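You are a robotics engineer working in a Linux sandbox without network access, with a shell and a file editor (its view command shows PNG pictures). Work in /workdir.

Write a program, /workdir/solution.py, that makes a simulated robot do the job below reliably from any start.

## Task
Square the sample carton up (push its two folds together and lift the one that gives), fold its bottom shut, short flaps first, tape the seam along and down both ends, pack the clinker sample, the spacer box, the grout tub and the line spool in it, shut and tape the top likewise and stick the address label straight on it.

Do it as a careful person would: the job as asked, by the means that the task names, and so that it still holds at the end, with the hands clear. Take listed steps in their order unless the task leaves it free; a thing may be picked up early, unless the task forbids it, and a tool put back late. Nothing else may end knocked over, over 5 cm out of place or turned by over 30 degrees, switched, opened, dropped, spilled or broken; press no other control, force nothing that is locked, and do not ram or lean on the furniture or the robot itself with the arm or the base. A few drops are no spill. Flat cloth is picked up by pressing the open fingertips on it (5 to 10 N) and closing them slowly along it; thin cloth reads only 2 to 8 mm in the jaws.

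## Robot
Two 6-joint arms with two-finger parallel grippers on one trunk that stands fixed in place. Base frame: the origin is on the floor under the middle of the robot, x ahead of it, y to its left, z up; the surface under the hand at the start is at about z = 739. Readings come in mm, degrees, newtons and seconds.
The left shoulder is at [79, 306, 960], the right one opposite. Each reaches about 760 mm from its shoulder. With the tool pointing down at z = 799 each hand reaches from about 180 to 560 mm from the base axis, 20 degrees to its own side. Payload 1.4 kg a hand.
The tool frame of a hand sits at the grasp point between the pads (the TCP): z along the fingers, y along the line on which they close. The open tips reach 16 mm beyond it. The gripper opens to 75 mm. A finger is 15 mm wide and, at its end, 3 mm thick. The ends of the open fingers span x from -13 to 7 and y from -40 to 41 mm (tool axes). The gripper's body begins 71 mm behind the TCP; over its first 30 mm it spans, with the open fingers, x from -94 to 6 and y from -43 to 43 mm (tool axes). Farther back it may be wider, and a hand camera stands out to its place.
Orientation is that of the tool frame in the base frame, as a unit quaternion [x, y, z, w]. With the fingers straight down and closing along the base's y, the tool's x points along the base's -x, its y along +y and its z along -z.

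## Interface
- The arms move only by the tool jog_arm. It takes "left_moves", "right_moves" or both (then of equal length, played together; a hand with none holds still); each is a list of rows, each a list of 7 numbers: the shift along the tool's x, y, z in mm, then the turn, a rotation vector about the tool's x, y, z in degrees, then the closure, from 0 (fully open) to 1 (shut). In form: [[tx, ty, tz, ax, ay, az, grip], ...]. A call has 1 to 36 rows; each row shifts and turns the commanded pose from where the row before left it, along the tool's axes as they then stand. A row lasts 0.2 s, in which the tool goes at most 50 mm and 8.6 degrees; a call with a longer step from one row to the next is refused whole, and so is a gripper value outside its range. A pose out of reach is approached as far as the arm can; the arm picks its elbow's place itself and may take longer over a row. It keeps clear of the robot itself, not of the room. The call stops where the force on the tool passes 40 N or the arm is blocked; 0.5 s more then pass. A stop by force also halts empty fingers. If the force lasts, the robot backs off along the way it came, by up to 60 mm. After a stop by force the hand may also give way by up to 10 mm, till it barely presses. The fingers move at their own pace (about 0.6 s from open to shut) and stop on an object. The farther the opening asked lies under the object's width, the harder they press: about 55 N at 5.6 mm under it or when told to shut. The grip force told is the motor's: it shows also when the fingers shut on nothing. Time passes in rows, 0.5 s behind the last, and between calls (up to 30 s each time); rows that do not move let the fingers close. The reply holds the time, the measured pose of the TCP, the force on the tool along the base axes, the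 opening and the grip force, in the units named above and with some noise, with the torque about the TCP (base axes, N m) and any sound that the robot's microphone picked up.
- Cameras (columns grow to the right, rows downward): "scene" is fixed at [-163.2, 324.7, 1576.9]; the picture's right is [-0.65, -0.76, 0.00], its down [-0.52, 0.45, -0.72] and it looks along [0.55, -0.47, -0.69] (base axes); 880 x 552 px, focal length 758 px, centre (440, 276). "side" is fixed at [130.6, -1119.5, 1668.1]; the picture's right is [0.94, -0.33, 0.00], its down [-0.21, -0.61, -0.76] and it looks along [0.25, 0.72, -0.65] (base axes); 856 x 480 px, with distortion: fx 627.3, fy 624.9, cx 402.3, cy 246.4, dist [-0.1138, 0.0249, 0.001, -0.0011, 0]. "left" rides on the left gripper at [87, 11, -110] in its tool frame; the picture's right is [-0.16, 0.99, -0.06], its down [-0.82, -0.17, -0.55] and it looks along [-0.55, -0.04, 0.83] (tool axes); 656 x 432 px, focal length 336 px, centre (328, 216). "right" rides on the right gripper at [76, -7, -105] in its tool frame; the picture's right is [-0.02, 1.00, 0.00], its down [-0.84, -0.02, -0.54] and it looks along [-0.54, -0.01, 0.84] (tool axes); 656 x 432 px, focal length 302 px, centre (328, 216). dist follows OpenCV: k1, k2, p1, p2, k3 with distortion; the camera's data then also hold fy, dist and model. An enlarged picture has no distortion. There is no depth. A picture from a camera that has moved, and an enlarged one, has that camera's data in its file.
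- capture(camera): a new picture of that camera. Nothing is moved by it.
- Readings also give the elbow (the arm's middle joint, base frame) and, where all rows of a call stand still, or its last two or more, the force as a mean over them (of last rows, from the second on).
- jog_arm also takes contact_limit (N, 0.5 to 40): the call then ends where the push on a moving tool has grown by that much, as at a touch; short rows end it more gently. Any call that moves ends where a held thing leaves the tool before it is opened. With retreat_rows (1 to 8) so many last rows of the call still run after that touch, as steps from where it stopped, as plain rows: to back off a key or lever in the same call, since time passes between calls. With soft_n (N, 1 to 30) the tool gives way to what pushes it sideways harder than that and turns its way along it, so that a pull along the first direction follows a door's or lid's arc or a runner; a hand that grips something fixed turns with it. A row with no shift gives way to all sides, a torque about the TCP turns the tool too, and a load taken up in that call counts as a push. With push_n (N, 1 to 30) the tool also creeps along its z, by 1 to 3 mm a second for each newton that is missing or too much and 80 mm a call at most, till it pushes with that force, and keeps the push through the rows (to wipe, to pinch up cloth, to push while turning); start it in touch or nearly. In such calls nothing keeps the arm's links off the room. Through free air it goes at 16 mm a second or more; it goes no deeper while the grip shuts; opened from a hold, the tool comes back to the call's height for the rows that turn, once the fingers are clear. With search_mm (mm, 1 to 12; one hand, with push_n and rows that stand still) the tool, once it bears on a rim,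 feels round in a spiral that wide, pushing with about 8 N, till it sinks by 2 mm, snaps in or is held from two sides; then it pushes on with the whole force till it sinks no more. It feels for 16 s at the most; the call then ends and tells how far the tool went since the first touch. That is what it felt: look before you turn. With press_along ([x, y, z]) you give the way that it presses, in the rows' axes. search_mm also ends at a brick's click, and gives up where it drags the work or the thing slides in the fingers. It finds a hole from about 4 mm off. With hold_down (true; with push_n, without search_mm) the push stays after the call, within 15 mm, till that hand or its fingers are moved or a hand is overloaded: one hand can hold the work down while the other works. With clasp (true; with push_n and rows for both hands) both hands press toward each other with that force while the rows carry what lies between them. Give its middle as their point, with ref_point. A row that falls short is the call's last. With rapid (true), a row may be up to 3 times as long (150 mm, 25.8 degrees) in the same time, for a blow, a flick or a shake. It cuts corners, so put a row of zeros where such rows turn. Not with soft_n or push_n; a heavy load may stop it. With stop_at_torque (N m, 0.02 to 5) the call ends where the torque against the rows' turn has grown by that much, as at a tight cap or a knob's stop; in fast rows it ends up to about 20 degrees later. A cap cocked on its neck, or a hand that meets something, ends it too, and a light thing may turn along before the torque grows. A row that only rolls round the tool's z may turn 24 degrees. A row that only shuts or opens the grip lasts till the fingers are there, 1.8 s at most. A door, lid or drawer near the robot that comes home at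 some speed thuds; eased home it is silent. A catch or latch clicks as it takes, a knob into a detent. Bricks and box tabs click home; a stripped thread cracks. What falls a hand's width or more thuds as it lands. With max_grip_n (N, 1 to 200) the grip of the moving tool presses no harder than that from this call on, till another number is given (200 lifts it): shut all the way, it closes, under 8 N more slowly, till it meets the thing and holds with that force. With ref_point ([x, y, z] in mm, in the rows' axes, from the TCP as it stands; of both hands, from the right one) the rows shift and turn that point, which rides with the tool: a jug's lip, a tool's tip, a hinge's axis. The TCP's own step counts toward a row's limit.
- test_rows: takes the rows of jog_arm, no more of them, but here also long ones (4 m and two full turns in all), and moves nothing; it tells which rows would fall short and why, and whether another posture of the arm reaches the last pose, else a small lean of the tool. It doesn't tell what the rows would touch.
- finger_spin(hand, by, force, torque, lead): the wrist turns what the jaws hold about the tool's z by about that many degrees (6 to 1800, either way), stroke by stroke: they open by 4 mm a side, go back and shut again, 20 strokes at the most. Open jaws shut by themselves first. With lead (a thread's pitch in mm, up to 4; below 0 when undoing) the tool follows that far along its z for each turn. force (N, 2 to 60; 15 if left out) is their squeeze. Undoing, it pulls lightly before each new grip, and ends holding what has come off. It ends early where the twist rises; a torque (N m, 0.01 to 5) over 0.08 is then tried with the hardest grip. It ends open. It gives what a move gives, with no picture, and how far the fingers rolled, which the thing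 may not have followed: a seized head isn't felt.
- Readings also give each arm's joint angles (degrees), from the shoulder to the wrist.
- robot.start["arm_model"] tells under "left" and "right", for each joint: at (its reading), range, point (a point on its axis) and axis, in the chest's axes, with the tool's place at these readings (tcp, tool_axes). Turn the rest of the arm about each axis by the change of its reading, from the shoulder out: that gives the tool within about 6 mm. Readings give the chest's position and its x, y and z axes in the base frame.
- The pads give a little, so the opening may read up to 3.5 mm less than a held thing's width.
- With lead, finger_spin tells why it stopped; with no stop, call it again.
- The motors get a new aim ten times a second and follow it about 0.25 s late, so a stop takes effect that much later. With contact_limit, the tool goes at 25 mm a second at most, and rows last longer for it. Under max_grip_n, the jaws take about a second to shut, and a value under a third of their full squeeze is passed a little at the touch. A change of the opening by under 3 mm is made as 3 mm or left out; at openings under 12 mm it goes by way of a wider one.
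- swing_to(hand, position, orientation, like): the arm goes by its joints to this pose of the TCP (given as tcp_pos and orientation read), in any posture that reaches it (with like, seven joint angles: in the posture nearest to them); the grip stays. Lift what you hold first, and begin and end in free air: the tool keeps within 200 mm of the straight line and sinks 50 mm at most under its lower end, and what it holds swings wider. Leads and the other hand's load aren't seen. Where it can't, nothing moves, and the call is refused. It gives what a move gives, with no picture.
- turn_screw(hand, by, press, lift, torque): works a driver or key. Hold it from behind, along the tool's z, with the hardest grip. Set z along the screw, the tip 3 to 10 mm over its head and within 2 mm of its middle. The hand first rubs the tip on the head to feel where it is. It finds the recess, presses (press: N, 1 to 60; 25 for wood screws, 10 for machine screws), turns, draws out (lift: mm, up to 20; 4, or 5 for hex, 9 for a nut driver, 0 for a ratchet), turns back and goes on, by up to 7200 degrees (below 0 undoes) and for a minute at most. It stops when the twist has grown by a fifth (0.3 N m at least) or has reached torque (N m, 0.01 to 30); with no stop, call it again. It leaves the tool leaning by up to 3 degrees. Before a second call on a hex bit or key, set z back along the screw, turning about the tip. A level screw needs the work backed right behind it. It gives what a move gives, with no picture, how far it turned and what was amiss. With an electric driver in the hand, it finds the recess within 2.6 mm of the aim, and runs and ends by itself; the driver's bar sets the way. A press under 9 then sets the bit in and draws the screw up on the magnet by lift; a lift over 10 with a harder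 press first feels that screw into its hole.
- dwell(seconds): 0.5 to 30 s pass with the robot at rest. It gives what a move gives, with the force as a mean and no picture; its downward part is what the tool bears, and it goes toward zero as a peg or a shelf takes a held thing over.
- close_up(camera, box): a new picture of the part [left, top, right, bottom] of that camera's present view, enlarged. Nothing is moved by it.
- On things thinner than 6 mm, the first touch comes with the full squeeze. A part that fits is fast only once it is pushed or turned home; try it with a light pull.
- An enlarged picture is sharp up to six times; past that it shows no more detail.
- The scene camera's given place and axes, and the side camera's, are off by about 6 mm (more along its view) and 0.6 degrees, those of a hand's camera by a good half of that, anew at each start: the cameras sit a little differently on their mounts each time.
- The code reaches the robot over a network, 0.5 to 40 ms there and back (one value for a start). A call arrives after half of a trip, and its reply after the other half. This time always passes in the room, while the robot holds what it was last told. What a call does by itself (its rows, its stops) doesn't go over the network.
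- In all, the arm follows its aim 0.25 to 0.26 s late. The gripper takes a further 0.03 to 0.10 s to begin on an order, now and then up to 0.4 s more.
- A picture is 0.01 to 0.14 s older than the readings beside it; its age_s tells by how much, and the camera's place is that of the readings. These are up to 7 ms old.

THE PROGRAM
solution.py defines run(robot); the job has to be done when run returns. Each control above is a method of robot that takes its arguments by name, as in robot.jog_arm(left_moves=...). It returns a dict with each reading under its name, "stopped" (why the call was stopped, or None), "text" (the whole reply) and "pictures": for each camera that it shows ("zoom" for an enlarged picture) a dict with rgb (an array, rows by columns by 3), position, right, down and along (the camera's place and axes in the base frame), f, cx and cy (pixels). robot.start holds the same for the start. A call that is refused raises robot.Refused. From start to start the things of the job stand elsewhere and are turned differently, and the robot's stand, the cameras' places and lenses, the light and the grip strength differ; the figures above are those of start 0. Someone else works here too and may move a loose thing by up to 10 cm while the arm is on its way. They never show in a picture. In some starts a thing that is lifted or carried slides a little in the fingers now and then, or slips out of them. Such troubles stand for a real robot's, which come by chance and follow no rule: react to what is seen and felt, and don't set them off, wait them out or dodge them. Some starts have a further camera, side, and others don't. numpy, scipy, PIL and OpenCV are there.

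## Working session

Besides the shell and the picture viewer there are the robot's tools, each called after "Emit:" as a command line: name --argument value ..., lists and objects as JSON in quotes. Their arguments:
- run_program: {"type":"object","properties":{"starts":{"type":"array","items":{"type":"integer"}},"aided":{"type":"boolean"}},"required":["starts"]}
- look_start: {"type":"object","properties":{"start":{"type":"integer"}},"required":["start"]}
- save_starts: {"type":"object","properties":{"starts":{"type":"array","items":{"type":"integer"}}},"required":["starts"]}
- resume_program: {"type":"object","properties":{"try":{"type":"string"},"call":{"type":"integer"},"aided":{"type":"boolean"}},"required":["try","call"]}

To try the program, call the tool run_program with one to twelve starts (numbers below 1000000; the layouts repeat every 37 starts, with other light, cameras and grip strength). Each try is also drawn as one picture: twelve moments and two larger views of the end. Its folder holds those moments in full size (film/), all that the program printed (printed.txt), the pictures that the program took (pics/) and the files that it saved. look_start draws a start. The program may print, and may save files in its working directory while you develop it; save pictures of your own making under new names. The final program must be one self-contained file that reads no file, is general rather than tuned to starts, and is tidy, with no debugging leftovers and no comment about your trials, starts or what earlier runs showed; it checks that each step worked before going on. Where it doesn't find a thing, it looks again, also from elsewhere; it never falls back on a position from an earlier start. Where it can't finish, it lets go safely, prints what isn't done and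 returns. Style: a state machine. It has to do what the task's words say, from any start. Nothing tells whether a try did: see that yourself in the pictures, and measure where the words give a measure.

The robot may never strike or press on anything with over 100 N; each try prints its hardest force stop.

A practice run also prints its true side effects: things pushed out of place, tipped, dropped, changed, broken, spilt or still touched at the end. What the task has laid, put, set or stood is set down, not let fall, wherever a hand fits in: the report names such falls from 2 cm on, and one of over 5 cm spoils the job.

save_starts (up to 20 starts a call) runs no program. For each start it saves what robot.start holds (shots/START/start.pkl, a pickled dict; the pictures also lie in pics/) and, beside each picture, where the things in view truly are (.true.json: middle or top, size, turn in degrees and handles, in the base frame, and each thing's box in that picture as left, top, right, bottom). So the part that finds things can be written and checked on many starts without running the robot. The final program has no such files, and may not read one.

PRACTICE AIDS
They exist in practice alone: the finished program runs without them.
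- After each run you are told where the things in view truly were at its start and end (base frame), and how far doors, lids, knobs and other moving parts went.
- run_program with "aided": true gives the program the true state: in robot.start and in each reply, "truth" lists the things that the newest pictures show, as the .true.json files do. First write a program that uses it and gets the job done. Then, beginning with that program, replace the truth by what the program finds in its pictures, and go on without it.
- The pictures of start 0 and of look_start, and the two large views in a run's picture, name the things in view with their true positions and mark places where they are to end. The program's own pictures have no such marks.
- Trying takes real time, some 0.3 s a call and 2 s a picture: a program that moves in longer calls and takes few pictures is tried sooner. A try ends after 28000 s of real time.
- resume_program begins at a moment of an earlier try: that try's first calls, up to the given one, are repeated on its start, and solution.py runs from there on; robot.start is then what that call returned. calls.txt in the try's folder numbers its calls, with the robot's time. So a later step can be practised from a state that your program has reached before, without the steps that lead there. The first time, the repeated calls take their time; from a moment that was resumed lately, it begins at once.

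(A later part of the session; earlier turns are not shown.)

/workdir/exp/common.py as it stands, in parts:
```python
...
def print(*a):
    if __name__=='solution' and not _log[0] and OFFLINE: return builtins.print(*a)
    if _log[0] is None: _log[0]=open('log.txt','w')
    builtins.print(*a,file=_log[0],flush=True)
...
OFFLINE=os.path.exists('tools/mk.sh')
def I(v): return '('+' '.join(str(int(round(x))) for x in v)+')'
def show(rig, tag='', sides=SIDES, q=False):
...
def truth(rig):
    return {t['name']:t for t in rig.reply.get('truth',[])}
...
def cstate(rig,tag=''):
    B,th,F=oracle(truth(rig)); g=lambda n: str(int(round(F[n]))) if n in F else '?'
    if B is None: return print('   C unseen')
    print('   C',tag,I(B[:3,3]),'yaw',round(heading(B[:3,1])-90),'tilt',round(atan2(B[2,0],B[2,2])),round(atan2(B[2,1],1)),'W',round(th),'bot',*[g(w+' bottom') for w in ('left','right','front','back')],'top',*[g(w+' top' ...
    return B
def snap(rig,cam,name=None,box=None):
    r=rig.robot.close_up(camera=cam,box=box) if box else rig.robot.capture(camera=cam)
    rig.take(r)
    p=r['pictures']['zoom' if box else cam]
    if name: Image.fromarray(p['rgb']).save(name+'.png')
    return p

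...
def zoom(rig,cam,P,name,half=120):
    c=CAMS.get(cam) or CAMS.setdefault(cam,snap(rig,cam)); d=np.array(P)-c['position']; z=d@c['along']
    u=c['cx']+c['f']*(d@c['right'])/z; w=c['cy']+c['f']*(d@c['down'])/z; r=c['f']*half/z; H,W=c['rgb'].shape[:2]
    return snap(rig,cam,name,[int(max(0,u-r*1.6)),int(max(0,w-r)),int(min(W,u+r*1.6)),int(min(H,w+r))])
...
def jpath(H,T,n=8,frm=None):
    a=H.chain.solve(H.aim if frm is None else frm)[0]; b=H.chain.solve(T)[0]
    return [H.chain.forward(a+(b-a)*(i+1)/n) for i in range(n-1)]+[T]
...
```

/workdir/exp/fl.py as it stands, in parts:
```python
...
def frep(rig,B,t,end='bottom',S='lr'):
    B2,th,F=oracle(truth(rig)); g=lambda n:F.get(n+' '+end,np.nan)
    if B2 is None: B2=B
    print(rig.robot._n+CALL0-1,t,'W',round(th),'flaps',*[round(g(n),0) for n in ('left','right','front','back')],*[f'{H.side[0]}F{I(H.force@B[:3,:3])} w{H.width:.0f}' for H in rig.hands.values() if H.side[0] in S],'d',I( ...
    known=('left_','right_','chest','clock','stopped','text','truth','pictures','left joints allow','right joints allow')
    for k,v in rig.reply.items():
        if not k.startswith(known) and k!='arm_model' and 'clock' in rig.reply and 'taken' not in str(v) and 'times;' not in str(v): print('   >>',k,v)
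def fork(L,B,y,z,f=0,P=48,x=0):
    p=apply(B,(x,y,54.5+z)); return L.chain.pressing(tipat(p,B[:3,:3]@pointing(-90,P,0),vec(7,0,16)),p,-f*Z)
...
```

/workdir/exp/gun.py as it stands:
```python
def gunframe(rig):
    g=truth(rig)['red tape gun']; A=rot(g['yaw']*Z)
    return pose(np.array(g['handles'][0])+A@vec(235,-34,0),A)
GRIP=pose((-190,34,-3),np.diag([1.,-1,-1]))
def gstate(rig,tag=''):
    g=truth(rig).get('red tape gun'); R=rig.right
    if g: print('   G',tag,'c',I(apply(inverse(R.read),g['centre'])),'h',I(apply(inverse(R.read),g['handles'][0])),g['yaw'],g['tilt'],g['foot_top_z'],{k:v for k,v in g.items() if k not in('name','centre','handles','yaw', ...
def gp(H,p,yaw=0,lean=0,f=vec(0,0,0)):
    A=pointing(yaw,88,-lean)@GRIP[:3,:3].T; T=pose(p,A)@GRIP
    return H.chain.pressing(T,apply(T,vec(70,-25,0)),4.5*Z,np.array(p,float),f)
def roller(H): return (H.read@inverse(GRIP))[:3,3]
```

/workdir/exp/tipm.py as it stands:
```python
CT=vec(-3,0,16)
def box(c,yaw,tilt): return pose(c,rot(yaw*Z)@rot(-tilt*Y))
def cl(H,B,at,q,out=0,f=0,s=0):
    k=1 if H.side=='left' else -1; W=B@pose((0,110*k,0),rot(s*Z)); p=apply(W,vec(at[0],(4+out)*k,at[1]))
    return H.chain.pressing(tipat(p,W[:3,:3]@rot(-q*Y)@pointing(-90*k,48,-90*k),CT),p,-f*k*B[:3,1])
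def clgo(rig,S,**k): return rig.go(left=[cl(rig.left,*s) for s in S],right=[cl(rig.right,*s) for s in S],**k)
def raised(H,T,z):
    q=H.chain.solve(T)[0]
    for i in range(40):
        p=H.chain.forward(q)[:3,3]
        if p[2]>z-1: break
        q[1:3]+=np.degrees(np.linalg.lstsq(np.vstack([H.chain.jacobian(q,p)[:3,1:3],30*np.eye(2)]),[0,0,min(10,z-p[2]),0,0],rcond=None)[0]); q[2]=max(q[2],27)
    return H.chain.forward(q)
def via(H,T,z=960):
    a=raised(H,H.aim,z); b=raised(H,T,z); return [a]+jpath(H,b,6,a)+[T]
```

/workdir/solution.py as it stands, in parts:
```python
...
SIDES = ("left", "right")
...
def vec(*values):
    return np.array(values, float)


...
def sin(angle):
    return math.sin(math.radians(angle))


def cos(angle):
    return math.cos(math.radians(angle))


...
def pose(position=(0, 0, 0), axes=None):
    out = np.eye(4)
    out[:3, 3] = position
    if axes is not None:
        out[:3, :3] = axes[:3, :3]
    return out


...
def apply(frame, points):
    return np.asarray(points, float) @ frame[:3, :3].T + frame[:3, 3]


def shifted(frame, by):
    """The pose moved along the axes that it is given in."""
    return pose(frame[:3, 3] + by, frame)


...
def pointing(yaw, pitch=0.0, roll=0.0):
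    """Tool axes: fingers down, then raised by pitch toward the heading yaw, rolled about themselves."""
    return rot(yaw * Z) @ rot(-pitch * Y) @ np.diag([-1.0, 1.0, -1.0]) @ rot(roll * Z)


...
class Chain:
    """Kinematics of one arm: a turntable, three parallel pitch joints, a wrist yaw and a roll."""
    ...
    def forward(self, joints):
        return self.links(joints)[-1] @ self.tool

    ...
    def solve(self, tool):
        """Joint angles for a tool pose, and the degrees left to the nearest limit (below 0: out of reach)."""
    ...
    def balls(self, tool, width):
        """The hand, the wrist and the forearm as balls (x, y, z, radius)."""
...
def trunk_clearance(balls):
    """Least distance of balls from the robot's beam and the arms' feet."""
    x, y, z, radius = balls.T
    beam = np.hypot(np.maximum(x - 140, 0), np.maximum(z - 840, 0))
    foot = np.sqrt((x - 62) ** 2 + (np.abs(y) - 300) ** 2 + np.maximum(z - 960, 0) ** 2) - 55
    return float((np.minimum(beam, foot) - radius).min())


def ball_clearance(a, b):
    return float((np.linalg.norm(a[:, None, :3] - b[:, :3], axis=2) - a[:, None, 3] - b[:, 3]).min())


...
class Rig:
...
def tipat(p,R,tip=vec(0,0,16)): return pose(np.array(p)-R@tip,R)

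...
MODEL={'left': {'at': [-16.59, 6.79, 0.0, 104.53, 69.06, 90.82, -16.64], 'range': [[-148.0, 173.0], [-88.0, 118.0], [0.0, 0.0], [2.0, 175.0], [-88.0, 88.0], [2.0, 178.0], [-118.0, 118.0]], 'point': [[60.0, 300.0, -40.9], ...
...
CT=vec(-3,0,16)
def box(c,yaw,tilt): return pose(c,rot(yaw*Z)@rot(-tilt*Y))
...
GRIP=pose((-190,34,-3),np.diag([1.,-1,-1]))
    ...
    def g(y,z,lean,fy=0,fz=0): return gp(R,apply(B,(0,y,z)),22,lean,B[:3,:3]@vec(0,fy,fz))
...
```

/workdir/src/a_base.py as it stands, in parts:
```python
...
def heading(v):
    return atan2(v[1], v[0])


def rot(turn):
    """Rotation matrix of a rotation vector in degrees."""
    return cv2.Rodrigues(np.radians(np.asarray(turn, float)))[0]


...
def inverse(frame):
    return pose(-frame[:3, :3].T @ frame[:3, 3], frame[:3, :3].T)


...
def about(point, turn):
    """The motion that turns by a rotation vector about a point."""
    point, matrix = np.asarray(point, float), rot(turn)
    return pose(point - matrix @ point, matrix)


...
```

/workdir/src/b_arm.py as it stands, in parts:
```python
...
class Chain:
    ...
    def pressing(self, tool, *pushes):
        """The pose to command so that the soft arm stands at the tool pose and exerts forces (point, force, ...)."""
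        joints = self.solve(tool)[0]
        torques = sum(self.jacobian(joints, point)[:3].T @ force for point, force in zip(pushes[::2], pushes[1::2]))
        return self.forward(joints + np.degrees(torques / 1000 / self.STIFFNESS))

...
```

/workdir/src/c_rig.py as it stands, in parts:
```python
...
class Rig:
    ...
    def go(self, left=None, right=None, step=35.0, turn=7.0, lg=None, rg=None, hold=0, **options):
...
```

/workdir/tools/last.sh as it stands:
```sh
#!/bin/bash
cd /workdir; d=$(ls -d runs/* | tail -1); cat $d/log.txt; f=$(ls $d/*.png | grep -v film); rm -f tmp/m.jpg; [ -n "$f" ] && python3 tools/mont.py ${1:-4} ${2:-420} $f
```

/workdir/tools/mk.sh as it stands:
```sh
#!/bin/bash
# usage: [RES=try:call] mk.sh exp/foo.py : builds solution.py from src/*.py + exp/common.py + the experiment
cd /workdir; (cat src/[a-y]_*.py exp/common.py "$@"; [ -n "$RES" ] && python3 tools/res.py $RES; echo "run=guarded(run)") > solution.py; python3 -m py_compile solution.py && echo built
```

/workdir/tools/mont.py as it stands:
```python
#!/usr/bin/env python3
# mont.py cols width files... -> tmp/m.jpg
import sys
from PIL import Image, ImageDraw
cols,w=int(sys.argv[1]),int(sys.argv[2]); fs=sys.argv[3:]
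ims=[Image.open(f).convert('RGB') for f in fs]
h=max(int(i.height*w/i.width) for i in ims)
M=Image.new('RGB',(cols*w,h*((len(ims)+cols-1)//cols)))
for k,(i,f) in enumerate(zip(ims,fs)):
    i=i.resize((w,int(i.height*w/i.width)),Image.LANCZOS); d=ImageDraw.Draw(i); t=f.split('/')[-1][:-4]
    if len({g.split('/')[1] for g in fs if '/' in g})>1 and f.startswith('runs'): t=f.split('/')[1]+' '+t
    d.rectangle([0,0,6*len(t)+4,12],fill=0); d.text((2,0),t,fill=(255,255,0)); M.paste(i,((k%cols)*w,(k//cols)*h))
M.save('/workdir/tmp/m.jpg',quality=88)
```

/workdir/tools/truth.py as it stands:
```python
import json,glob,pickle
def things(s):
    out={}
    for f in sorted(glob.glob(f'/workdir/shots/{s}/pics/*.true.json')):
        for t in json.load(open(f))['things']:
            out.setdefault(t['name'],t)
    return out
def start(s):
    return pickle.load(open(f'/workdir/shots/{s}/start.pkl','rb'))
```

```bash
cd /workdir; cat runs/042_start4/log.txt; cat tools/dry.py tools/res.py; cat > tmp/h.py <<'E'
import sys; sys.path.insert(0,'.')
from solution import *
import builtins; P=builtins.print
class H: pass
L,R=H(),H(); L.chain=Chain(MODEL['left'],vec(0,0,960)); R.chain=Chain(MODEL['right'],vec(0,0,960))
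GB=np.array([(-107+30*cos(a),58+30*sin(a),0,33) for a in range(0,360,45)]+[(u,34,0,14) for u in range(-285,-150,20)]+[(-10,12,z,24) for z in(-12,12)],float)
for c,yaw in (((425,-180.5,866),22),((430,-150,866),45),((430,-150,786),45),((430,-180,866),40)):
    B=box(c,yaw,0); RB=[]
    for y,z,lean in ((-126,0,-30),(-126,50,-30),(-60,66,6),(0,66,20),(60,66,40),(114,66,60),(126,54,60),(126,0,60),(126,-20,60),(130,-20,40)):
        A=pointing(yaw,88,-lean)@GRIP[:3,:3].T; G=pose(apply(B,(0,y,z)),A); T=G@GRIP
        q,s=R.chain.solve(T); b=R.chain.balls(T,22); g=GB.copy(); g[:,:3]=apply(G,g[:,:3]); RB+=[np.vstack([b,g])]
        P((y,z,lean),round(s),round(trunk_clearance(b)),end='; ')
    P(); 
    for frm in (3,5):
      A=np.vstack(RB[frm:]); res=[]
      for y in (0,40,80,100):
        for h in range(-160,-80,10):
            for p in (30,40,50,60):
                for r in (0,90,-90):
                    T=tipat(apply(B,(68,y,54.5)),B[:3,:3]@pointing(h,p,r),CT); q,s=L.chain.solve(T)
                    if s>5: res+=[(round(ball_clearance(L.chain.balls(T,0),A)),y,h,p,r,round(s))]
      P(frm,sorted(res)[::-1][:4])
E
python3 tmp/h.py
```

```text
236 near(0 -150 -1) W 88 flaps 90.0 90.0 90.0 90.0 lF(-1 0 18) w48 rF(1 -1 -4) w22 d (0 0 0) (0 0 0)
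238 touch(1 -132 0) W 88 flaps 90.0 90.0 90.0 90.0 lF(-1 0 18) w48 rF(1 -2 -4) w22 d (0 0 0) (0 0 0)
240 press(0 -128 1) W 88 flaps 90.0 90.0 90.0 90.0 lF(-1 0 18) w48 rF(0 -6 -4) w22 d (0 0 0) (0 0 0)
   >> heard rip
242 up(-1 -128 21) W 88 flaps 90.0 90.0 90.0 90.0 lF(-1 0 18) w48 rF(0 -5 -6) w22 d (0 0 0) (0 0 0)
   >> heard rip
244 up(-18 -76 65) W 88 flaps 90.0 90.0 90.0 90.0 lF(-1 -1 17) w48 rF(0 -1 -4) w22 d (1 0 0) (0 0 0)
   >> heard rip
249 edge(-3 -103 64) W 88 flaps 90.0 90.0 90.0 90.0 lF(-1 -1 16) w48 rF(0 0 2) w22 d (1 0 0) (0 0 0)
   >> heard rip
253 top(-2 -91 64) W 88 flaps 90.0 90.0 90.0 90.0 lF(-2 0 17) w48 rF(1 -1 1) w22 d (1 0 0) (0 0 0)
   >> heard rip
255 top(0 -64 65) W 88 flaps 90.0 90.0 90.0 90.0 lF(-1 0 17) w48 rF(1 -1 1) w22 d (1 0 0) (0 0 0)
   >> heard rip
# kinematic dry run of solution.py (reach check only)
import sys; sys.path.insert(0,'/workdir/tools'); sys.path.insert(0,'/workdir')
import truth as TR; import solution as S, numpy as np
from scipy.spatial.transform import Rotation
class Rb:
    _n=0
    class Refused(Exception): pass
    def __init__(s,k):
        s.start=TR.start(k); th=TR.things(k)
        th.setdefault('red tape gun',{'name': 'red tape gun', 'centre': [457.0, -537.0, 773.0], 'size': [307.0, 125.0, 58.0], 'yaw': 53.0, 'tilt': 0, 'foot_top_z': [744.0, 802.0], 'handles': [[414.0, -622.0, 773.0]]})
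        s.start['truth']=list(th.values()); s.r=dict(s.start)
    def set(s,h,T): s.r[h+'_tcp_pos']=T[:3,3]; s.r[h+'_orientation']=Rotation.from_matrix(T[:3,:3]).as_quat()
    def jog_arm(s,**k):
        s._n+=1
        for h in S.SIDES:
            T=S.pose(s.r[h+'_tcp_pos'],Rotation.from_quat(s.r[h+'_orientation']).as_matrix())
            for row in k.get(h+'_moves',[]): T=T@S.pose(row[:3],S.rot(row[3:6]))
            s.set(h,T)
        return dict(s.r)
    def swing_to(s,hand,position,orientation,**k):
        s._n+=1; s.set(hand,S.pose(position,Rotation.from_quat(orientation).as_matrix())); return dict(s.r)
    def dwell(s,**k): s._n+=1; return dict(s.r)
    def capture(s,**k): s._n+=1; return dict(s.r)
    def close_up(s,camera,**k): s._n+=1; return dict(s.r,pictures={'zoom':s.r['pictures'][camera]})
S.Image.Image.save=lambda *a,**k:None
if len(sys.argv)<3: S.show=S.gstate=lambda *a,**k:None; S.cstate=lambda r,*a:S.oracle(S.truth(r))[0]
def make(a):
    if ':' not in a: return Rb(int(a))
    t,c=a.split(':'); import glob; d=glob.glob(f'/workdir/runs/{int(t):03d}_*')[0]; r=Rb(int(d.split('start')[1])%37)
    J=np.loadtxt(d+'/joints.txt')
    for i,h in enumerate(S.SIDES):
        q=J[(J[:,1]==i)&(J[:,0]<=int(c))][-1,2:8]; r.set(h,S.Chain(S.MODEL[h],S.vec(0,0,960)).forward(q))
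    r.start=dict(r.r); return r
S.run(make(sys.argv[1])); print('dry ok')
import sys,glob,numpy as np
t,c=sys.argv[1].split(':'); d=glob.glob(f'/workdir/runs/{int(t):03d}_*')[0]; J=np.loadtxt(d+'/joints.txt')
print('RESUME=',[J[(J[:,1]==i)&(J[:,0]<=int(c))][-1,2:8].tolist() for i in (0,1)],'; CALL0=',int(c))
(-126, 0, -30) 35 172; (-126, 50, -30) 35 176; (-60, 66, 6) 43 148; (0, 66, 20) 39 138; (60, 66, 40) 41 146; (114, 66, 60) 37 168; (126, 54, 60) 36 170; (126, 0, 60) 31 139; (126, -20, 60) 26 125; (130, -20, 40) 36 147; 
3 [(-1, 100, -120, 60, -90, 32), (-1, 100, -120, 50, 0, 42), (-2, 100, -120, 60, 0, 34), (-2, 100, -130, 60, -90, 8)]
5 [(2, 80, -110, 50, 0, 48), (1, 80, -110, 40, 0, 32), (-1, 100, -120, 60, -90, 32), (-1, 100, -120, 50, 0, 42)]
(-126, 0, -30) 24 187; (-126, 50, -30) 24 186; (-60, 66, 6) 41 168; (0, 66, 20) 41 142; (60, 66, 40) 31 118; (114, 66, 60) 28 114; (126, 54, 60) 28 114; (126, 0, 60) 22 100; (126, -20, 60) 16 96; (130, -20, 40) 19 88; 
3 [(39, 80, -160, 60, -90, 6), (38, 80, -150, 60, -90, 29), (38, 80, -150, 50, -90, 30), (38, 80, -150, 40, -90, 21)]
5 [(64, 40, -150, 60, -90, 20), (64, 0, -150, 60, 0, 16), (63, 40, -160, 60, 0, 7), (63, 0, -140, 60, 0, 37)]
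(-126, 0, -30) 24 189; (-126, 50, -30) 24 188; (-60, 66, 6) 41 148; (0, 66, 20) 26 106; (60, 66, 40) 16 76; (114, 66, 60) 18 91; (126, 54, 60) 14 90; (126, 0, 60) -4 40; (126, -20, 60) -11 24; (130, -20, 40) 4 68; 
3 [(39, 80, -160, 60, -90, 20), (39, 80, -160, 50, -90, 20), (38, 80, -150, 60, -90, 29), (38, 80, -150, 50, -90, 39)]
5 [(75, 0, -150, 60, 0, 30), (70, 0, -150, 50, 0, 18), (64, 40, -150, 60, -90, 30), (63, 40, -160, 60, 0, 25)]
(-126, 0, -30) 24 187; (-126, 50, -30) 24 185; (-60, 66, 6) 42 164; (0, 66, 20) 39 138; (60, 66, 40) 30 115; (114, 66, 60) 28 114; (126, 54, 60) 28 115; (126, 0, 60) 22 100; (126, -20, 60) 17 96; (130, -20, 40) 19 87; 
3 [(38, 80, -150, 60, -90, 16), (37, 80, -140, 60, -90, 32), (35, 80, -140, 50, -90, 34), (32, 100, -150, 60, -90, 28)]
5 [(50, 40, -150, 60, 0, 14), (45, 40, -140, 60, 0, 35), (44, 40, -140, 60, -90, 26), (43, 0, -130, 60, 0, 39)]
```

```bash
cd /workdir && cat > exp/e19.py <<'E'
def run(robot):
    rig=Rig(robot); R=rig.right; L=rig.left; L.grip=.35
    B=box((425,-180.5,866),22,0); snap(rig,'side')
    def g(y,z,lean,fy=0,fz=0,Bx=None):
        Bx=B if Bx is None else Bx
        return gp(R,apply(Bx,(0,y,z)),heading(Bx[:3,0]),lean,Bx[:3,:3]@vec(0,fy,fz))
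    def lt(p,f=0,Bx=None,h=-110):
        Bx=B if Bx is None else Bx
        p=apply(Bx,p); return L.chain.pressing(tipat(p,Bx[:3,:3]@pointing(h,45,-90),CT),p,-f*Z)
    def rep(t): frep(rig,B,t+I(apply(inverse(B),roller(R))))
    rig.go(right=g(-20,66.5,0,0,-6),step=6,hold=2)
    rig.go(left=[fork(L,B,60,0,0,45),fork(L,B,120,40,0,45)],step=15); rep('left off')
    rig.go(left=[lt((105,120,100),h=-90),lt((100,95,35),h=-90)],lg=1,hold=1)
    Bs=[about(apply(B,(0,-20,0)),a*Z)@B for a in range(0,22,3)]
    rig.go(left=[lt((88,95,35),Bx=b,h=-90-4*i) for i,b in enumerate(Bs)],right=[g(-20,66.5,0,0,-3,b) for b in Bs],step=6,hold=2)
    snap(rig,'side'); B=cstate(rig) if not OFFLINE else Bs[-1]
    rig.go(left=[lt((100,95,80),h=-120),lt((68,80,75),h=-140)])
    for f in (3,11,19): rig.go(left=lt((68,80,54.5),f,h=-140),step=10,hold=1)
    rep('hold')
    rig.go(right=[g(-20,66.5,0,0,-6),g(60,66.5,40,0,-6)],step=8,turn=4,hold=1); rep('top')
    rig.go(right=[g(106,66.5,60,0,-4)],step=8,turn=4,hold=2); rep('top'); zoom(rig,'side',B[:3,3]+60*Z,'a',260)
    rig.go(right=[g(114+12*sin(a),54.5+12*cos(a),60,-2*sin(a),-2) for a in (0,30,60,90)],step=5,turn=4,hold=2); rep('edge')
    rig.go(right=[g(126,35,60,-4,-1),g(126,-5,60,-4,-1)],step=6,turn=4,hold=2); rep('down'); zoom(rig,'scene',B[:3,3],'b',200)
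    for a in (52,46,40,34):
        rig.go(right=g(126+max(0,47-a)*.5,-5,a,-4,-1),step=8,turn=3,hold=2); rep(f'cut{a}')
    zoom(rig,'scene',B[:3,3],'c',200)
    rig.go(right=g(160,-10,40),step=8,turn=3,hold=2); snap(rig,'side'); rep('away')
    zoom(rig,'scene',B[:3,3],'d',200); zoom(rig,'side',B[:3,3]+60*Z,'e',160); print(list(truth(rig)))
E
RES=42:255 tools/mk.sh exp/sq.py exp/tipm.py exp/gun.py exp/fl.py exp/e19.py && python3 tools/dry.py 42:255 | grep -v flaps
```

```text
built
['sample carton', 'clinker sample', 'sample carton inside', 'spacer box', 'grout tub', 'line spool', 'address label', 'sample carton left bottom flap', 'sample carton left wall', 'sample carton front bottom flap', 'sample carton left top flap', 'sample carton front top flap', 'sample carton back bottom flap', 'sample carton back wall', 'sample carton right bottom flap', 'sample carton right wall', 'red tape gun']
dry ok
```

Emit:
resume_program --try "042_start4" --call 255 --aided true

```text
start 4: the program ran to its end; ended at 373 s after 44 calls; force stops 0; side effects: sample carton back bottom is still touched; parcel gun is still touched; picture: runs/043_start4/film.png
truly, at the start (base frame, mm): sample carton middle [358.0, -124.0, 737.0], turned -82.0 degrees; clinker sample middle [323.0, 127.0, 747.0], turned -91.0 degrees; sample carton inside top [314.0, -130.0, 818.0], turned -82.0 degrees; spacer box middle [471.0, 233.0, 753.0], turned 93.0 degrees; grout tub middle [590.0, 248.0, 753.0], turned -60.0 degrees; line spool middle [436.0, 146.0, 752.0], turned -93.0 degrees; address label middle [537.0, 104.0, 810.0], turned -95.0 degrees; sample carton left bottom flap middle [268.0, -107.0, 743.0], turned to 0.0 degrees (shut 90.0, open 0.0); sample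 carton left wall middle [354.0, -94.0, 743.0], turned to 2.0 degrees (shut 90.0, open 0.0); sample carton front bottom flap middle [268.0, -137.0, 737.0], turned to 0.0 degrees (shut 90.0, open 0.0); sample carton left top flap middle [441.0, -82.0, 743.0], turned to 0.0 degrees (shut 90.0, open 0.0); sample carton front top flap middle [449.0, -112.0, 737.0], turned to 0.0 degrees (shut 90.0, open 0.0); sample carton back bottom flap middle [290.0, -295.0, 746.0], turned to 0.0 degrees (shut 90.0, open 0.0); sample carton back wall middle [380.0, -283.0, 746.0], turned to 178.0 degrees (shut 90.0, open 0.0); sample carton right bottom flap middle [298.0, -325.0, 739.0], turned to -0.0 degrees (shut 90.0, open 0.0); sample carton right wall middle [385.0, -313.0, 739.0], turned to 2.0 degrees (shut 90.0, open 0.0)
truly, at the end (base frame, mm): sample carton middle [332.0, -230.0, 866.0], turned -56.0 degrees; clinker sample middle [323.0, 127.0, 747.0], turned -91.0 degrees; sample carton inside top [400.0, -184.0, 911.0], turned -56.0 degrees; spacer box middle [471.0, 233.0, 753.0], turned 93.0 degrees; grout tub middle [590.0, 248.0, 753.0], turned -60.0 degrees; line spool middle [428.0, 117.0, 761.0], turned -54.0 degrees; address label middle [537.0, 105.0, 810.0], turned -96.0 degrees; red tape gun middle [290.0, -7.0, 993.0], turned -61.0 degrees; sample carton left bottom flap middle [361.0, -128.0, 913.0], turned to 90.0 degrees (shut 90.0, open 0.0); sample carton back bottom flap middle [437.0, -166.0, 917.0], turned to 90.3 degrees (shut 90.0, open 0.0); sample carton left wall middle [340.0, -93.0, 866.0], turned to 88.2 degrees (shut 90.0, open 0.0); sample carton back wall middle [471.0, -143.0, 866.0], turned to 91.8 degrees (shut 90.0, open 0.0);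 sample carton front bottom flap middle [366.0, -207.0, 917.0], turned to 90.2 degrees (shut 90.0, open 0.0); sample carton left top flap middle [340.0, -93.0, 779.0], turned to 0.2 degrees (shut 90.0, open 0.0); sample carton right bottom flap middle [442.0, -245.0, 913.0], turned to 90.0 degrees (shut 90.0, open 0.0); sample carton right wall middle [463.0, -279.0, 866.0], turned to 88.2 degrees (shut 90.0, open 0.0)
truly, parts that move: sample carton left bottom flap turns from 90 (shut) to 0 (open) degrees: 0 at the start, 0 to 90 on the way, 90 at the end; sample carton left wall turns from 90 (shut) to 0 (open) degrees: 2 at the start, 2 to 88.2 on the way, 88.2 at the end; sample carton front bottom flap turns from 90 (shut) to 0 (open) degrees: 0 at the start, 0 to 90.3 on the way, 90.2 at the end; sample carton left top flap turns from 90 (shut) to 0 (open) degrees: 0 at the start, 0 to 0.2 on the way, 0.2 at the end; sample carton front top flap turns from 90 (shut) to 0 (open) degrees: 0 at the start, -0.2 to 0 on the way, -0.1 at the end; sample carton back bottom flap turns from 90 (shut) to 0 (open) degrees: 0 at the start, 0 to 90.3 on the way, 90.3 at the end; sample carton back wall turns from 90 (shut) to 0 (open) degrees: 178 at the start, 91.8 to 178 on the way, 91.8 at the end; sample carton right bottom flap turns from 90 (shut) to 0 (open) degrees: -0 at the start, -0 to 90 on the way, 90 at the end
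```

```bash
cd /workdir && tools/last.sh 3 520
```

```text
260 left off(0 -28 64) W 88 flaps 90.0 90.0 90.0 90.0 lF(1 -2 -1) w49 rF(0 -1 2) w22 d (1 0 0) (0 0 0)
   C  (401 -187 866) yaw 33 tilt 0 0 W 88 bot 90 90 90 90 top 0 ? ? ?
273 hold(17 -25 63) W 88 flaps 90.0 90.0 90.0 90.0 lF(0 2 18) w0 rF(0 0 -3) w22 d (-2 0 0) (0 0 1)
275 top(-2 57 69) W 88 flaps 90.0 90.0 90.0 90.0 lF(0 0 17) w0 rF(0 -1 2) w22 d (-2 0 0) (0 0 1)
   >> heard rip, rip, rip, rip
277 top(-4 98 70) W 88 flaps 90.0 90.0 90.0 90.0 lF(-1 1 18) w0 rF(-2 -2 1) w22 d (0 0 0) (0 0 1)
   >> the left forearm leant on something, up to 8 N 
   >> heard rip, rip
281 edge(-4 118 63) W 88 flaps 90.0 90.0 90.0 90.0 lF(-1 0 17) w0 rF(-2 0 -1) w22 d (0 0 0) (0 0 1)
283 down(-3 122 -3) W 88 flaps 90.0 90.0 90.0 90.0 lF(0 1 19) w0 rF(0 3 -3) w22 d (0 0 0) (0 0 1)
   >> the left forearm leant on something, up to 4 N 
   >> heard rip
287 cut52(-3 121 -5) W 88 flaps 90.0 90.0 90.0 90.0 lF(-1 2 19) w0 rF(0 3 -4) w22 d (0 0 0) (0 0 1)
289 cut46(-4 121 -4) W 88 flaps 90.0 90.0 90.0 90.0 lF(-1 1 19) w0 rF(1 3 -4) w22 d (0 0 0) (0 0 1)
291 cut40(-5 120 -4) W 88 flaps 90.0 90.0 90.0 90.0 lF(-1 1 19) w0 rF(1 4 -4) w22 d (0 0 0) (0 0 1)
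   >> heard snap
293 cut34(-2 122 0) W 88 flaps 90.0 90.0 90.0 90.0 lF(-1 1 18) w0 rF(0 3 -3) w22 d (0 0 0) (0 0 1)
297 away(1 159 -9) W 88 flaps 90.0 90.0 90.0 90.0 lF(-1 2 19) w0 rF(-1 -1 -4) w22 d (0 0 0) (0 0 1)
['sample carton', 'clinker sample', 'sample carton inside', 'spacer box', 'grout tub', 'line spool', 'address label', 'red tape gun', 'sample carton left bottom flap', 'sample carton back bottom flap', 'sample carton left wall', 'sample carton back wall', 'sample carton front bottom flap', 'sample carton left top flap', 'sample carton right bottom flap', 'sample carton right wall']
```

View /workdir/tmp/m.jpg

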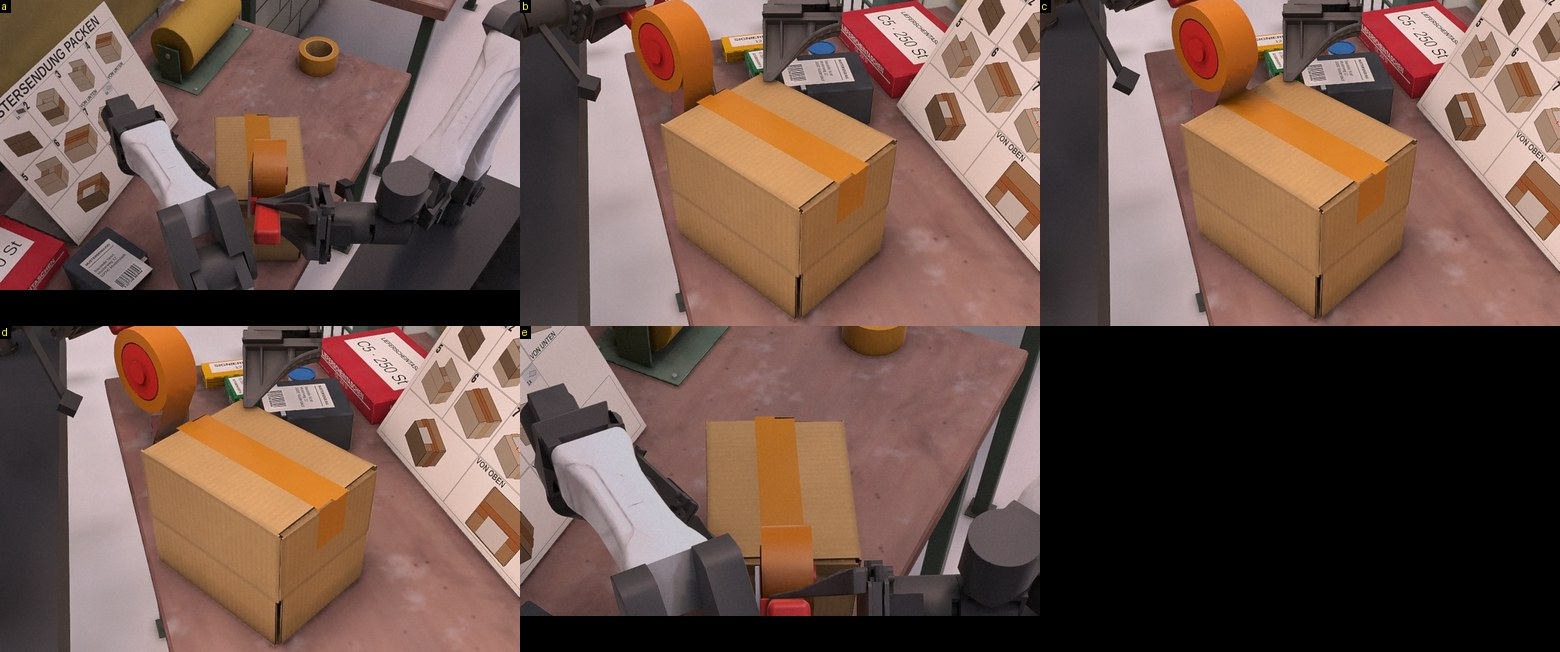

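```bash
cd /workdir
cat > tmp/h.py <<'E'
import sys; sys.path.insert(0,'.')
from solution import *
import builtins; P=builtins.print
L=Chain(MODEL['left'],vec(0,0,960)); R=Chain(MODEL['right'],vec(0,0,960))
for cx,cy in ((400,-187),(430,-150),(430,-200),(460,-200),(430,-250),(480,-230),(460,-280)):
  for yaw in (34,45):
    B=box((cx,cy,866),yaw,0); o=[]
    for sg in (1,-1):
      s=[];c=[]
      for r,z in ((-90,-35),(-90,20),(-45,20),(0,20),(45,20),(90,20),(90,-42)):
        T=tipat(apply(B,(0,114,z)),B[:3,:3]@pointing(-90,90,r*sg),CT); q,sp=L.solve(T); s+=[sp]; b=L.balls(T,50); c+=[min(trunk_clearance(b),(b[:,2]-b[:,3]).min()-735+20)]
      o+=[I(s),round(min(c))]; break
    res=[]
    for h in range(20,100,10):
      for p in (35,45,55,65):
        for r in range(-180,180,30):
          A=pointing(h,p,r); T=tipat(apply(B,(0,-117,-42)),B[:3,:3]@A,CT); q,sp=R.solve(T); sp=min(sp,R.solve(shifted(T,60*Z))[1])
          b=R.balls(T,0); y=apply(inverse(B),b[:,:3]); k=np.hypot(y[:,0],y[:,2]+42); m=(k>30)&(k<150); cl_=(-114-y[m,1]-b[m,3]).min()
          if sp>8: res+=[(round(cl_),h,p,r,round(sp))]
    P(cx,cy,yaw,*o,I(L.solve(tipat(apply(B,(0,114,-42)),B[:3,:3]@pointing(-90,90,90),CT))[0]),sorted(res)[::-1][:2])
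E
python3 tmp/h.py
```

```text
400 -187 34 (-22 -13 -7 -4 -7 -13 -23) -7 (62 64 137 -111 96 -90) [(16, 50, 65, -180, 8), (16, 50, 55, 120, 11)]
400 -187 45 (-23 -14 -7 -3 -4 -8 -18) -33 (72 64 132 -106 117 -90) [(12, 40, 55, 120, 10), (11, 40, 65, -180, 8)]
430 -150 34 (-22 -13 -8 -6 -10 -17 -27) 13 (53 65 140 -115 87 -90) [(30, 50, 65, 120, 10), (17, 50, 65, 90, 8)]
430 -150 45 (-26 -17 -10 -6 -8 -13 -23) -14 (64 64 137 -111 109 -90) [(12, 40, 55, 120, 14), (11, 40, 65, 150, 12)]
430 -200 34 (-15 -7 -1 1 -2 -8 -17) 19 (58 64 131 -105 92 -90) [(14, 40, 65, 120, 20), (13, 50, 55, -180, 10)]
430 -200 45 (-17 -8 -2 2 1 -4 -13) -10 (68 64 127 -101 113 -90) [(8, 40, 55, -180, 8), (8, 30, 65, 120, 21)]
460 -200 34 (-10 -2 2 4 1 -5 -13) 44 (54 64 127 -101 88 -90) [(14, 40, 65, 120, 16), (13, 40, 65, 90, 15)]
460 -200 45 (-13 -5 1 4 3 -1 -10) 15 (63 64 124 -98 108 -90) [(8, 30, 65, 120, 15), (8, 30, 65, 90, 14)]
430 -250 34 (-7 1 5 7 5 1 -7) 23 (63 65 121 -95 97 -90) [(12, 40, 55, 120, 9), (11, 40, 65, -180, 8)]
430 -250 45 (-8 0 5 9 9 5 -2) -6 (70 65 115 -90 115 -90) [(7, 30, 55, 120, 8), (4, 30, 55, 150, 12)]
480 -230 34 (-2 4 9 10 7 2 -5) 59 (54 65 119 -93 88 -90) [(11, 40, 65, -180, 10), (9, 40, 55, 150, 10)]
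480 -230 45 (-5 2 7 10 9 5 -2) 34 (63 66 115 -90 108 -90) [(1, 30, 65, -180, 9), (0, 20, 65, 60, 23)]
460 -280 34 (2 9 13 14 12 8 1) 49 (61 66 110 -87 95 -90) [(8, 30, 65, 120, 16), (8, 30, 65, 90, 14)]
460 -280 45 (1 8 12 16 16 12 6) 20 (68 68 104 -82 113 -90) [(0, 20, 65, 60, 17), (-4, 20, 55, 60, 17)]
```

```bash
cd /workdir && cat > exp/pv.py <<'E'
def pv(H,B,x,z,out=0,f=0,q=0):
    k=1 if H.side=='left' else -1; p=apply(B,(x,k*(115+out),z))
    A,tip=(pointing(-105,55,-90),vec(7,0,16)) if k>0 else (pointing(42,58,120),vec(0,0,16))
    A=rot(q*Y)@A
    tip=max([vec(a,b,16) for a in(-13,7) for b in(-3,3)],key=lambda t:-k*(A@t)[1])
    return H.chain.pressing(tipat(p,B[:3,:3]@A,tip),p,-k*f*B[:3,1])
def pvgo(rig,B,S,**k): return rig.go(left=[pv(rig.left,B,*s) for s in S],right=[pv(rig.right,B,*s) for s in S],**k)
E
cat > exp/e20.py <<'E'
def run(robot):
    rig=Rig(robot); R=rig.right; L=rig.left
    B=box((401,-186,866),34,0); rep=lambda t:(snap(rig,'side'),frep(rig,B,t,'top'))
    p=apply(B,(68,80,54.5)); T=tipat(p,B[:3,:3]@pointing(-140,45,-90),CT)
    rig.go(left=[T,shifted(T,vec(30,40,60))],step=15)
    G=pose(vec(460,-566,764)+rot(43*Z)@vec(235,-34,0),rot(43*Z)); T=G@GRIP
    rig.go(right=[gp(R,apply(B,(0,160,110)),34,30),gp(R,apply(B,(0,-240,110)),27,-20)])
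    rig.go(right=jpath(R,shifted(T,100*Z)),hold=1); rig.go(right=R.chain.pressing(shifted(T,10*Z),apply(T,vec(70,-25,0)),4.5*Z),step=15,hold=1); rig.go(right=T,step=8,hold=2); show(rig,'down','r')
    rig.go(rg=.2,hold=2); rig.go(right=shifted(T,160*Z)); snap(rig,'right'); print(truth(rig).get('red tape gun'))
    rig.go(left=via(L,pv(L,B,-12,-42,40),1000),lg=1); snap(rig,'left','a')
    rig.go(right=via(R,pv(R,B,-12,-42,40),930),rg=1)
    pvgo(rig,B,[(-12,-42,0)],step=8,hold=1); pvgo(rig,B,[(-12,-42,0,6)],step=6,hold=2); rep('clasp')
    for z in (-20,0,20,40): pvgo(rig,B,[(-12,z,0,6)],step=6,hold=3); rep(z)
    zoom(rig,'scene',B[:3,3],'b',200)
    pvgo(rig,B,[(-12,-36,0,6)],step=6,hold=3); rep('down'); pvgo(rig,B,[(-12,-36,0),(-12,-36,30)],step=8,hold=1); rep('free'); zoom(rig,'scene',B[:3,3],'c',200)
E
RES=43:297 tools/mk.sh exp/sq.py exp/tipm.py exp/gun.py exp/fl.py exp/pv.py exp/e20.py && python3 tools/dry.py 43:297 | grep -v flaps
```

```text
builtTraceback (most recent call last):
  File "/workdir/tools/dry.py", line 34, in <module>
    S.run(make(sys.argv[1])); print('dry ok')
    ~~~~~^^^^^^^^^^^^^^^^^^^
  File "/workdir/solution.py", line 371, in run
    try: f(robot)
         ~^^^^^^^
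  File "/workdir/solution.py", line 473, in run
    rig.go(left=[T,shifted(T,vec(30,40,60))],step=15)
    ~~~~~~^^^^^^^^^^^^^^^^^^^^^^^^^^^^^^^^^^^^^^^^^^^
  File "/workdir/solution.py", line 270, in go
    raise Trouble(f"the {s} hand cannot reach {tool[:3, 3].round()} {joints.round()} {spare:.1f}")
solution.Trouble: the left hand cannot reach [433. -43. 972.] [28. 63. 23. 83. 46. 17.] -3.1
```

```bash
cd /workdir && sed -i 's/shifted(T,vec(30,40,60))\]/shifted(T,vec(0,10,20)),pose((400,200,980),pointing(-30,30,0))]/' exp/e20.py && RES=43:297 tools/mk.sh exp/sq.py exp/tipm.py exp/gun.py exp/fl.py exp/pv.py exp/e20.py && python3 tools/dry.py 43:297 2>&1| grep -v flaps | tail -7
```

```text
built
{'name': 'red tape gun', 'centre': [457.0, -537.0, 773.0], 'size': [307.0, 125.0, 58.0], 'yaw': 53.0, 'tilt': 0, 'foot_top_z': [744.0, 802.0], 'handles': [[414.0, -622.0, 773.0]]}
dry ok
```

Emit:
resume_program --try "043_start4" --call 297 --aided true

```text
start 4: the program ran to its end; ended at 425 s after 46 calls; force stops 0; side effects: none; picture: runs/044_start4/film.png
truly, at the start (base frame, mm): sample carton middle [358.0, -124.0, 737.0], turned -82.0 degrees; clinker sample middle [323.0, 127.0, 747.0], turned -91.0 degrees; sample carton inside top [314.0, -130.0, 818.0], turned -82.0 degrees; spacer box middle [471.0, 233.0, 753.0], turned 93.0 degrees; grout tub middle [590.0, 248.0, 753.0], turned -60.0 degrees; line spool middle [436.0, 146.0, 752.0], turned -93.0 degrees; address label middle [537.0, 104.0, 810.0], turned -95.0 degrees; sample carton left bottom flap middle [268.0, -107.0, 743.0], turned to 0.0 degrees (shut 90.0, open 0.0); sample carton left wall middle [354.0, -94.0, 743.0], turned to 2.0 degrees (shut 90.0, open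 0.0); sample carton front bottom flap middle [268.0, -137.0, 737.0], turned to 0.0 degrees (shut 90.0, open 0.0); sample carton left top flap middle [441.0, -82.0, 743.0], turned to 0.0 degrees (shut 90.0, open 0.0); sample carton front top flap middle [449.0, -112.0, 737.0], turned to 0.0 degrees (shut 90.0, open 0.0); sample carton back bottom flap middle [290.0, -295.0, 746.0], turned to 0.0 degrees (shut 90.0, open 0.0); sample carton back wall middle [380.0, -283.0, 746.0], turned to 178.0 degrees (shut 90.0, open 0.0); sample carton right bottom flap middle [298.0, -325.0, 739.0], turned to -0.0 degrees (shut 90.0, open 0.0); sample carton right wall middle [385.0, -313.0, 739.0], turned to 2.0 degrees (shut 90.0, open 0.0)
truly, at the end (base frame, mm): sample carton middle [331.0, -237.0, 866.0], turned -52.0 degrees; clinker sample middle [323.0, 127.0, 747.0], turned -91.0 degrees; sample carton inside top [395.0, -187.0, 911.0], turned -52.0 degrees; spacer box middle [471.0, 233.0, 753.0], turned 93.0 degrees; grout tub middle [590.0, 248.0, 753.0], turned -60.0 degrees; line spool middle [428.0, 117.0, 761.0], turned -54.0 degrees; address label middle [537.0, 105.0, 810.0], turned -96.0 degrees; sample carton right wall middle [466.0, -276.0, 866.0], turned to 88.2 degrees (shut 90.0, open 0.0); sample carton left wall middle [328.0, -100.0, 866.0], turned to 88.2 degrees (shut 90.0, open 0.0); sample carton left top flap middle [328.0, -100.0, 779.0], turned to 0.2 degrees (shut 90.0, open 0.0); sample carton right top flap middle [466.0, -276.0, 779.0], turned to 0.3 degrees (shut 90.0, open 0.0); sample carton right bottom flap middle [442.0, -244.0, 913.0], turned to 90.0 degrees (shut 90.0, open 0.0); sample carton left bottom flap middle [352.0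, -133.0, 913.0], turned to 89.9 degrees (shut 90.0, open 0.0); red tape gun middle [518.0, -492.0, 764.0], turned 41.0 degrees; sample carton front bottom flap middle [363.0, -212.0, 917.0], turned to 90.2 degrees (shut 90.0, open 0.0); sample carton front top flap middle [332.0, -236.0, 775.0], turned to 1.3 degrees (shut 90.0, open 0.0)
truly, parts that move: sample carton left bottom flap turns from 90 (shut) to 0 (open) degrees: 0 at the start, 0 to 90 on the way, 89.9 at the end; sample carton left wall turns from 90 (shut) to 0 (open) degrees: 2 at the start, 2 to 88.2 on the way, 88.2 at the end; sample carton front bottom flap turns from 90 (shut) to 0 (open) degrees: 0 at the start, 0 to 90.3 on the way, 90.2 at the end; sample carton left top flap turns from 90 (shut) to 0 (open) degrees: 0 at the start, 0 to 0.2 on the way, 0.2 at the end; sample carton front top flap turns from 90 (shut) to 0 (open) degrees: 0 at the start, -0.2 to 1.7 on the way, 1.3 at the end; sample carton back bottom flap turns from 90 (shut) to 0 (open) degrees: 0 at the start, 0 to 90.3 on the way, 90.2 at the end; sample carton back wall turns from 90 (shut) to 0 (open) degrees: 178 at the start, 91.8 to 178 on the way, 91.8 at the end; sample carton right bottom flap turns from 90 (shut) to 0 (open) degrees: -0 at the start, -0 to 90 on the way, 90 at the end
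```

```bash
cd /workdir && tools/last.sh 3 520
```

```text
#307 down R(493 -536 765) e(0 -1 4) a(0 0 0) F(0 0 2) w22
{'name': 'red tape gun', 'centre': [518.0, -492.0, 764.0], 'size': [307.0, 125.0, 58.0], 'yaw': 41.0, 'tilt': 0, 'foot_top_z': [735.0, 793.0], 'handles': [[459.0, -566.0, 764.0]]}
322 clasp W 88 flaps 0.0 0.0 1.0 nan lF(0 6 1) w0 rF(0 -5 0) w0 d (-3 2 0) (0 0 2)
325 -20 W 88 flaps 0.0 0.0 1.0 nan lF(0 4 -1) w0 rF(0 -4 0) w0 d (-3 4 0) (0 0 3)
328 0 W 88 flaps 0.0 0.0 nan nan lF(0 5 -1) w0 rF(1 -5 0) w0 d (-4 3 0) (0 0 3)
331 20 W 88 flaps 0.0 0.0 nan nan lF(0 5 -1) w0 rF(0 -5 -1) w0 d (-4 3 0) (0 0 4)
334 40 W 88 flaps 0.0 0.0 nan nan lF(0 5 0) w0 rF(0 -5 -1) w0 d (-4 3 0) (0 0 4)
339 down W 88 flaps 0.0 0.0 1.0 nan lF(0 5 1) w0 rF(0 -4 1) w0 d (-5 0 0) (0 0 4)
342 free W 88 flaps 0.0 0.0 1.0 nan lF(0 -1 0) w0 rF(-1 2 0) w0 d (-4 0 0) (0 0 4)
```

View /workdir/tmp/m.jpg

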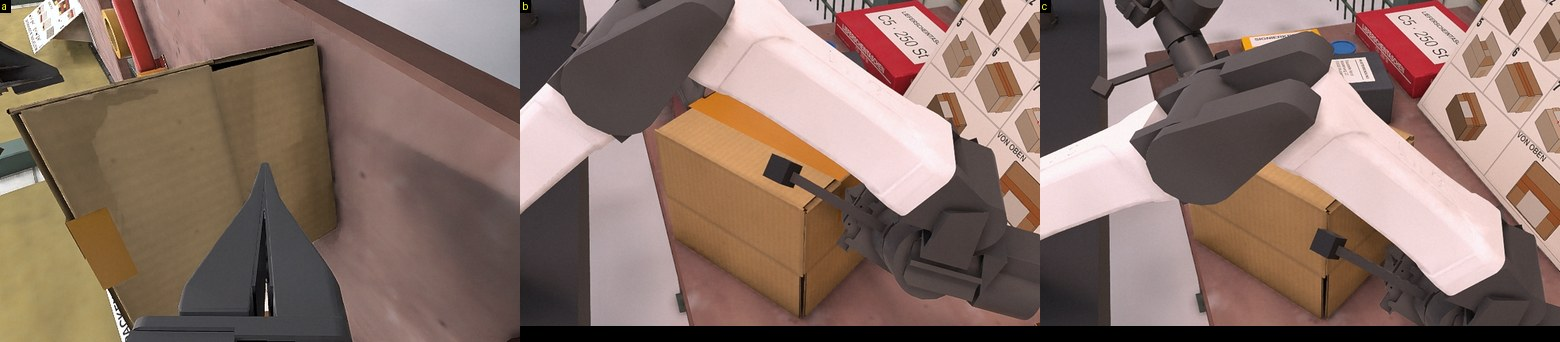

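View /workdir/runs/044_start4/a.png

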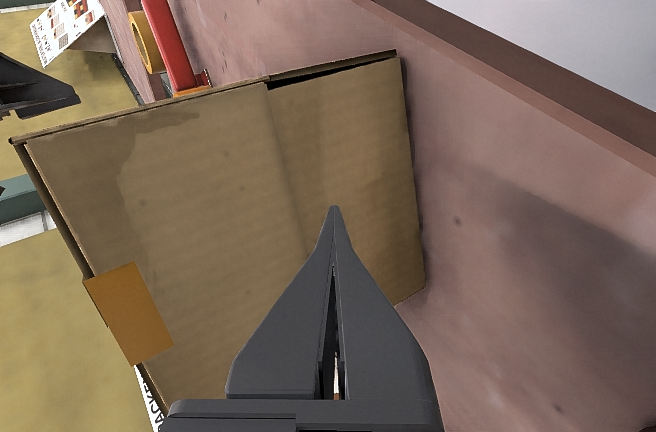

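```bash
cd /workdir && cat > tmp/h.py <<'E'
import sys; sys.path.insert(0,'.')
from solution import *
import builtins; P=builtins.print
C=[Chain(MODEL[s],vec(0,0,960)) for s in SIDES]; J=np.loadtxt('runs/044_start4/joints.txt'); B=box((401,-186,866),34,0)
for r in J:
    if r[0]>=317: c=C[int(r[1])]; P(int(r[0]),int(r[1]),I(apply(inverse(B)@c.forward(r[2:8]),CT)),I(apply(inverse(B)@c.forward(r[8:14]),CT)),r[14:17]@B[:3,:3])
E
python3 tmp/h.py
```

```text
317 0 (-21 159 -45) (-20 159 -43) [2.  0.8 0.9]
317 1 (-6 -163 -44) (-8 -162 -46) [-1.1  1.6 -0.5]
319 0 (-21 119 -44) (-22 118 -40) [-0.2  0.2  0.3]
319 1 (-6 -123 -44) (-8 -123 -47) [ 0.2 -1.2  0.1]
321 0 (-13 96 -17) (-20 114 -39) [-0.2  6.   0.9]
321 1 (-10 -100 -41) (-8 -118 -45) [-0.  -5.   0.1]
324 0 (-13 97 5) (-20 116 -22) [ 0.3  4.  -0.9]
324 1 (-9 -101 -19) (-9 -117 -25) [ 0.  -4.1 -0.4]
327 0 (-13 97 24) (-20 115 -1) [ 0.2  4.7 -0.9]
327 1 (-9 -102 2) (-8 -118 -5) [ 0.5 -5.3 -0.3]
330 0 (-13 98 43) (-20 116 19) [ 0.1  4.7 -1.1]
330 1 (-8 -102 22) (-8 -118 14) [ 0.1 -4.7 -0.6]
333 0 (-13 99 63) (-20 115 38) [-0.2  5.  -0.3]
333 1 (-8 -103 43) (-7 -117 34) [ 0.1 -5.1 -0.9]
338 0 (-13 96 -11) (-21 112 -30) [-0.3  5.3  1.1]
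338 1 (-9 -101 -35) (-6 -121 -36) [ 0.4 -4.4  0.9]
341 0 (-21 149 -38) (-22 146 -41) [-0.3 -0.9 -0.3]
341 1 (-6 -153 -38) (-6 -152 -36) [-0.5  2.1  0. ]
```

```bash
cd /workdir
cat > exp/e21.py <<'E'
def run(robot):
    rig=Rig(robot); R=rig.right; L=rig.left
    B=box((401,-186,866),34,0)
    def rep(t):
        snap(rig,'side'); frep(rig,B,str(t)+''.join(I(apply(inverse(B)@h.read,CT)) for h in (L,R)),'top')
    for f in (6,12): pvgo(rig,B,[(-12,-42,0,f)],step=6,hold=2)
    rep('clasp')
    for z in (-20,0,20,40): pvgo(rig,B,[(-12,z,0,12)],step=8,hold=1); rep(z)
    zoom(rig,'scene',B[:3,3],'b',200)
    pvgo(rig,B,[(-12,-36,0,12)],step=6,hold=3); rep('down'); pvgo(rig,B,[(-12,-36,0),(-12,-36,30)],step=8,hold=1); rep('free'); zoom(rig,'scene',B[:3,3],'c',200)
E
RES=44:319 tools/mk.sh exp/sq.py exp/tipm.py exp/gun.py exp/fl.py exp/pv.py exp/e21.py && python3 tools/dry.py 44:319 2>&1| grep -v flaps | tail -7
```

```text
built
dry ok
```

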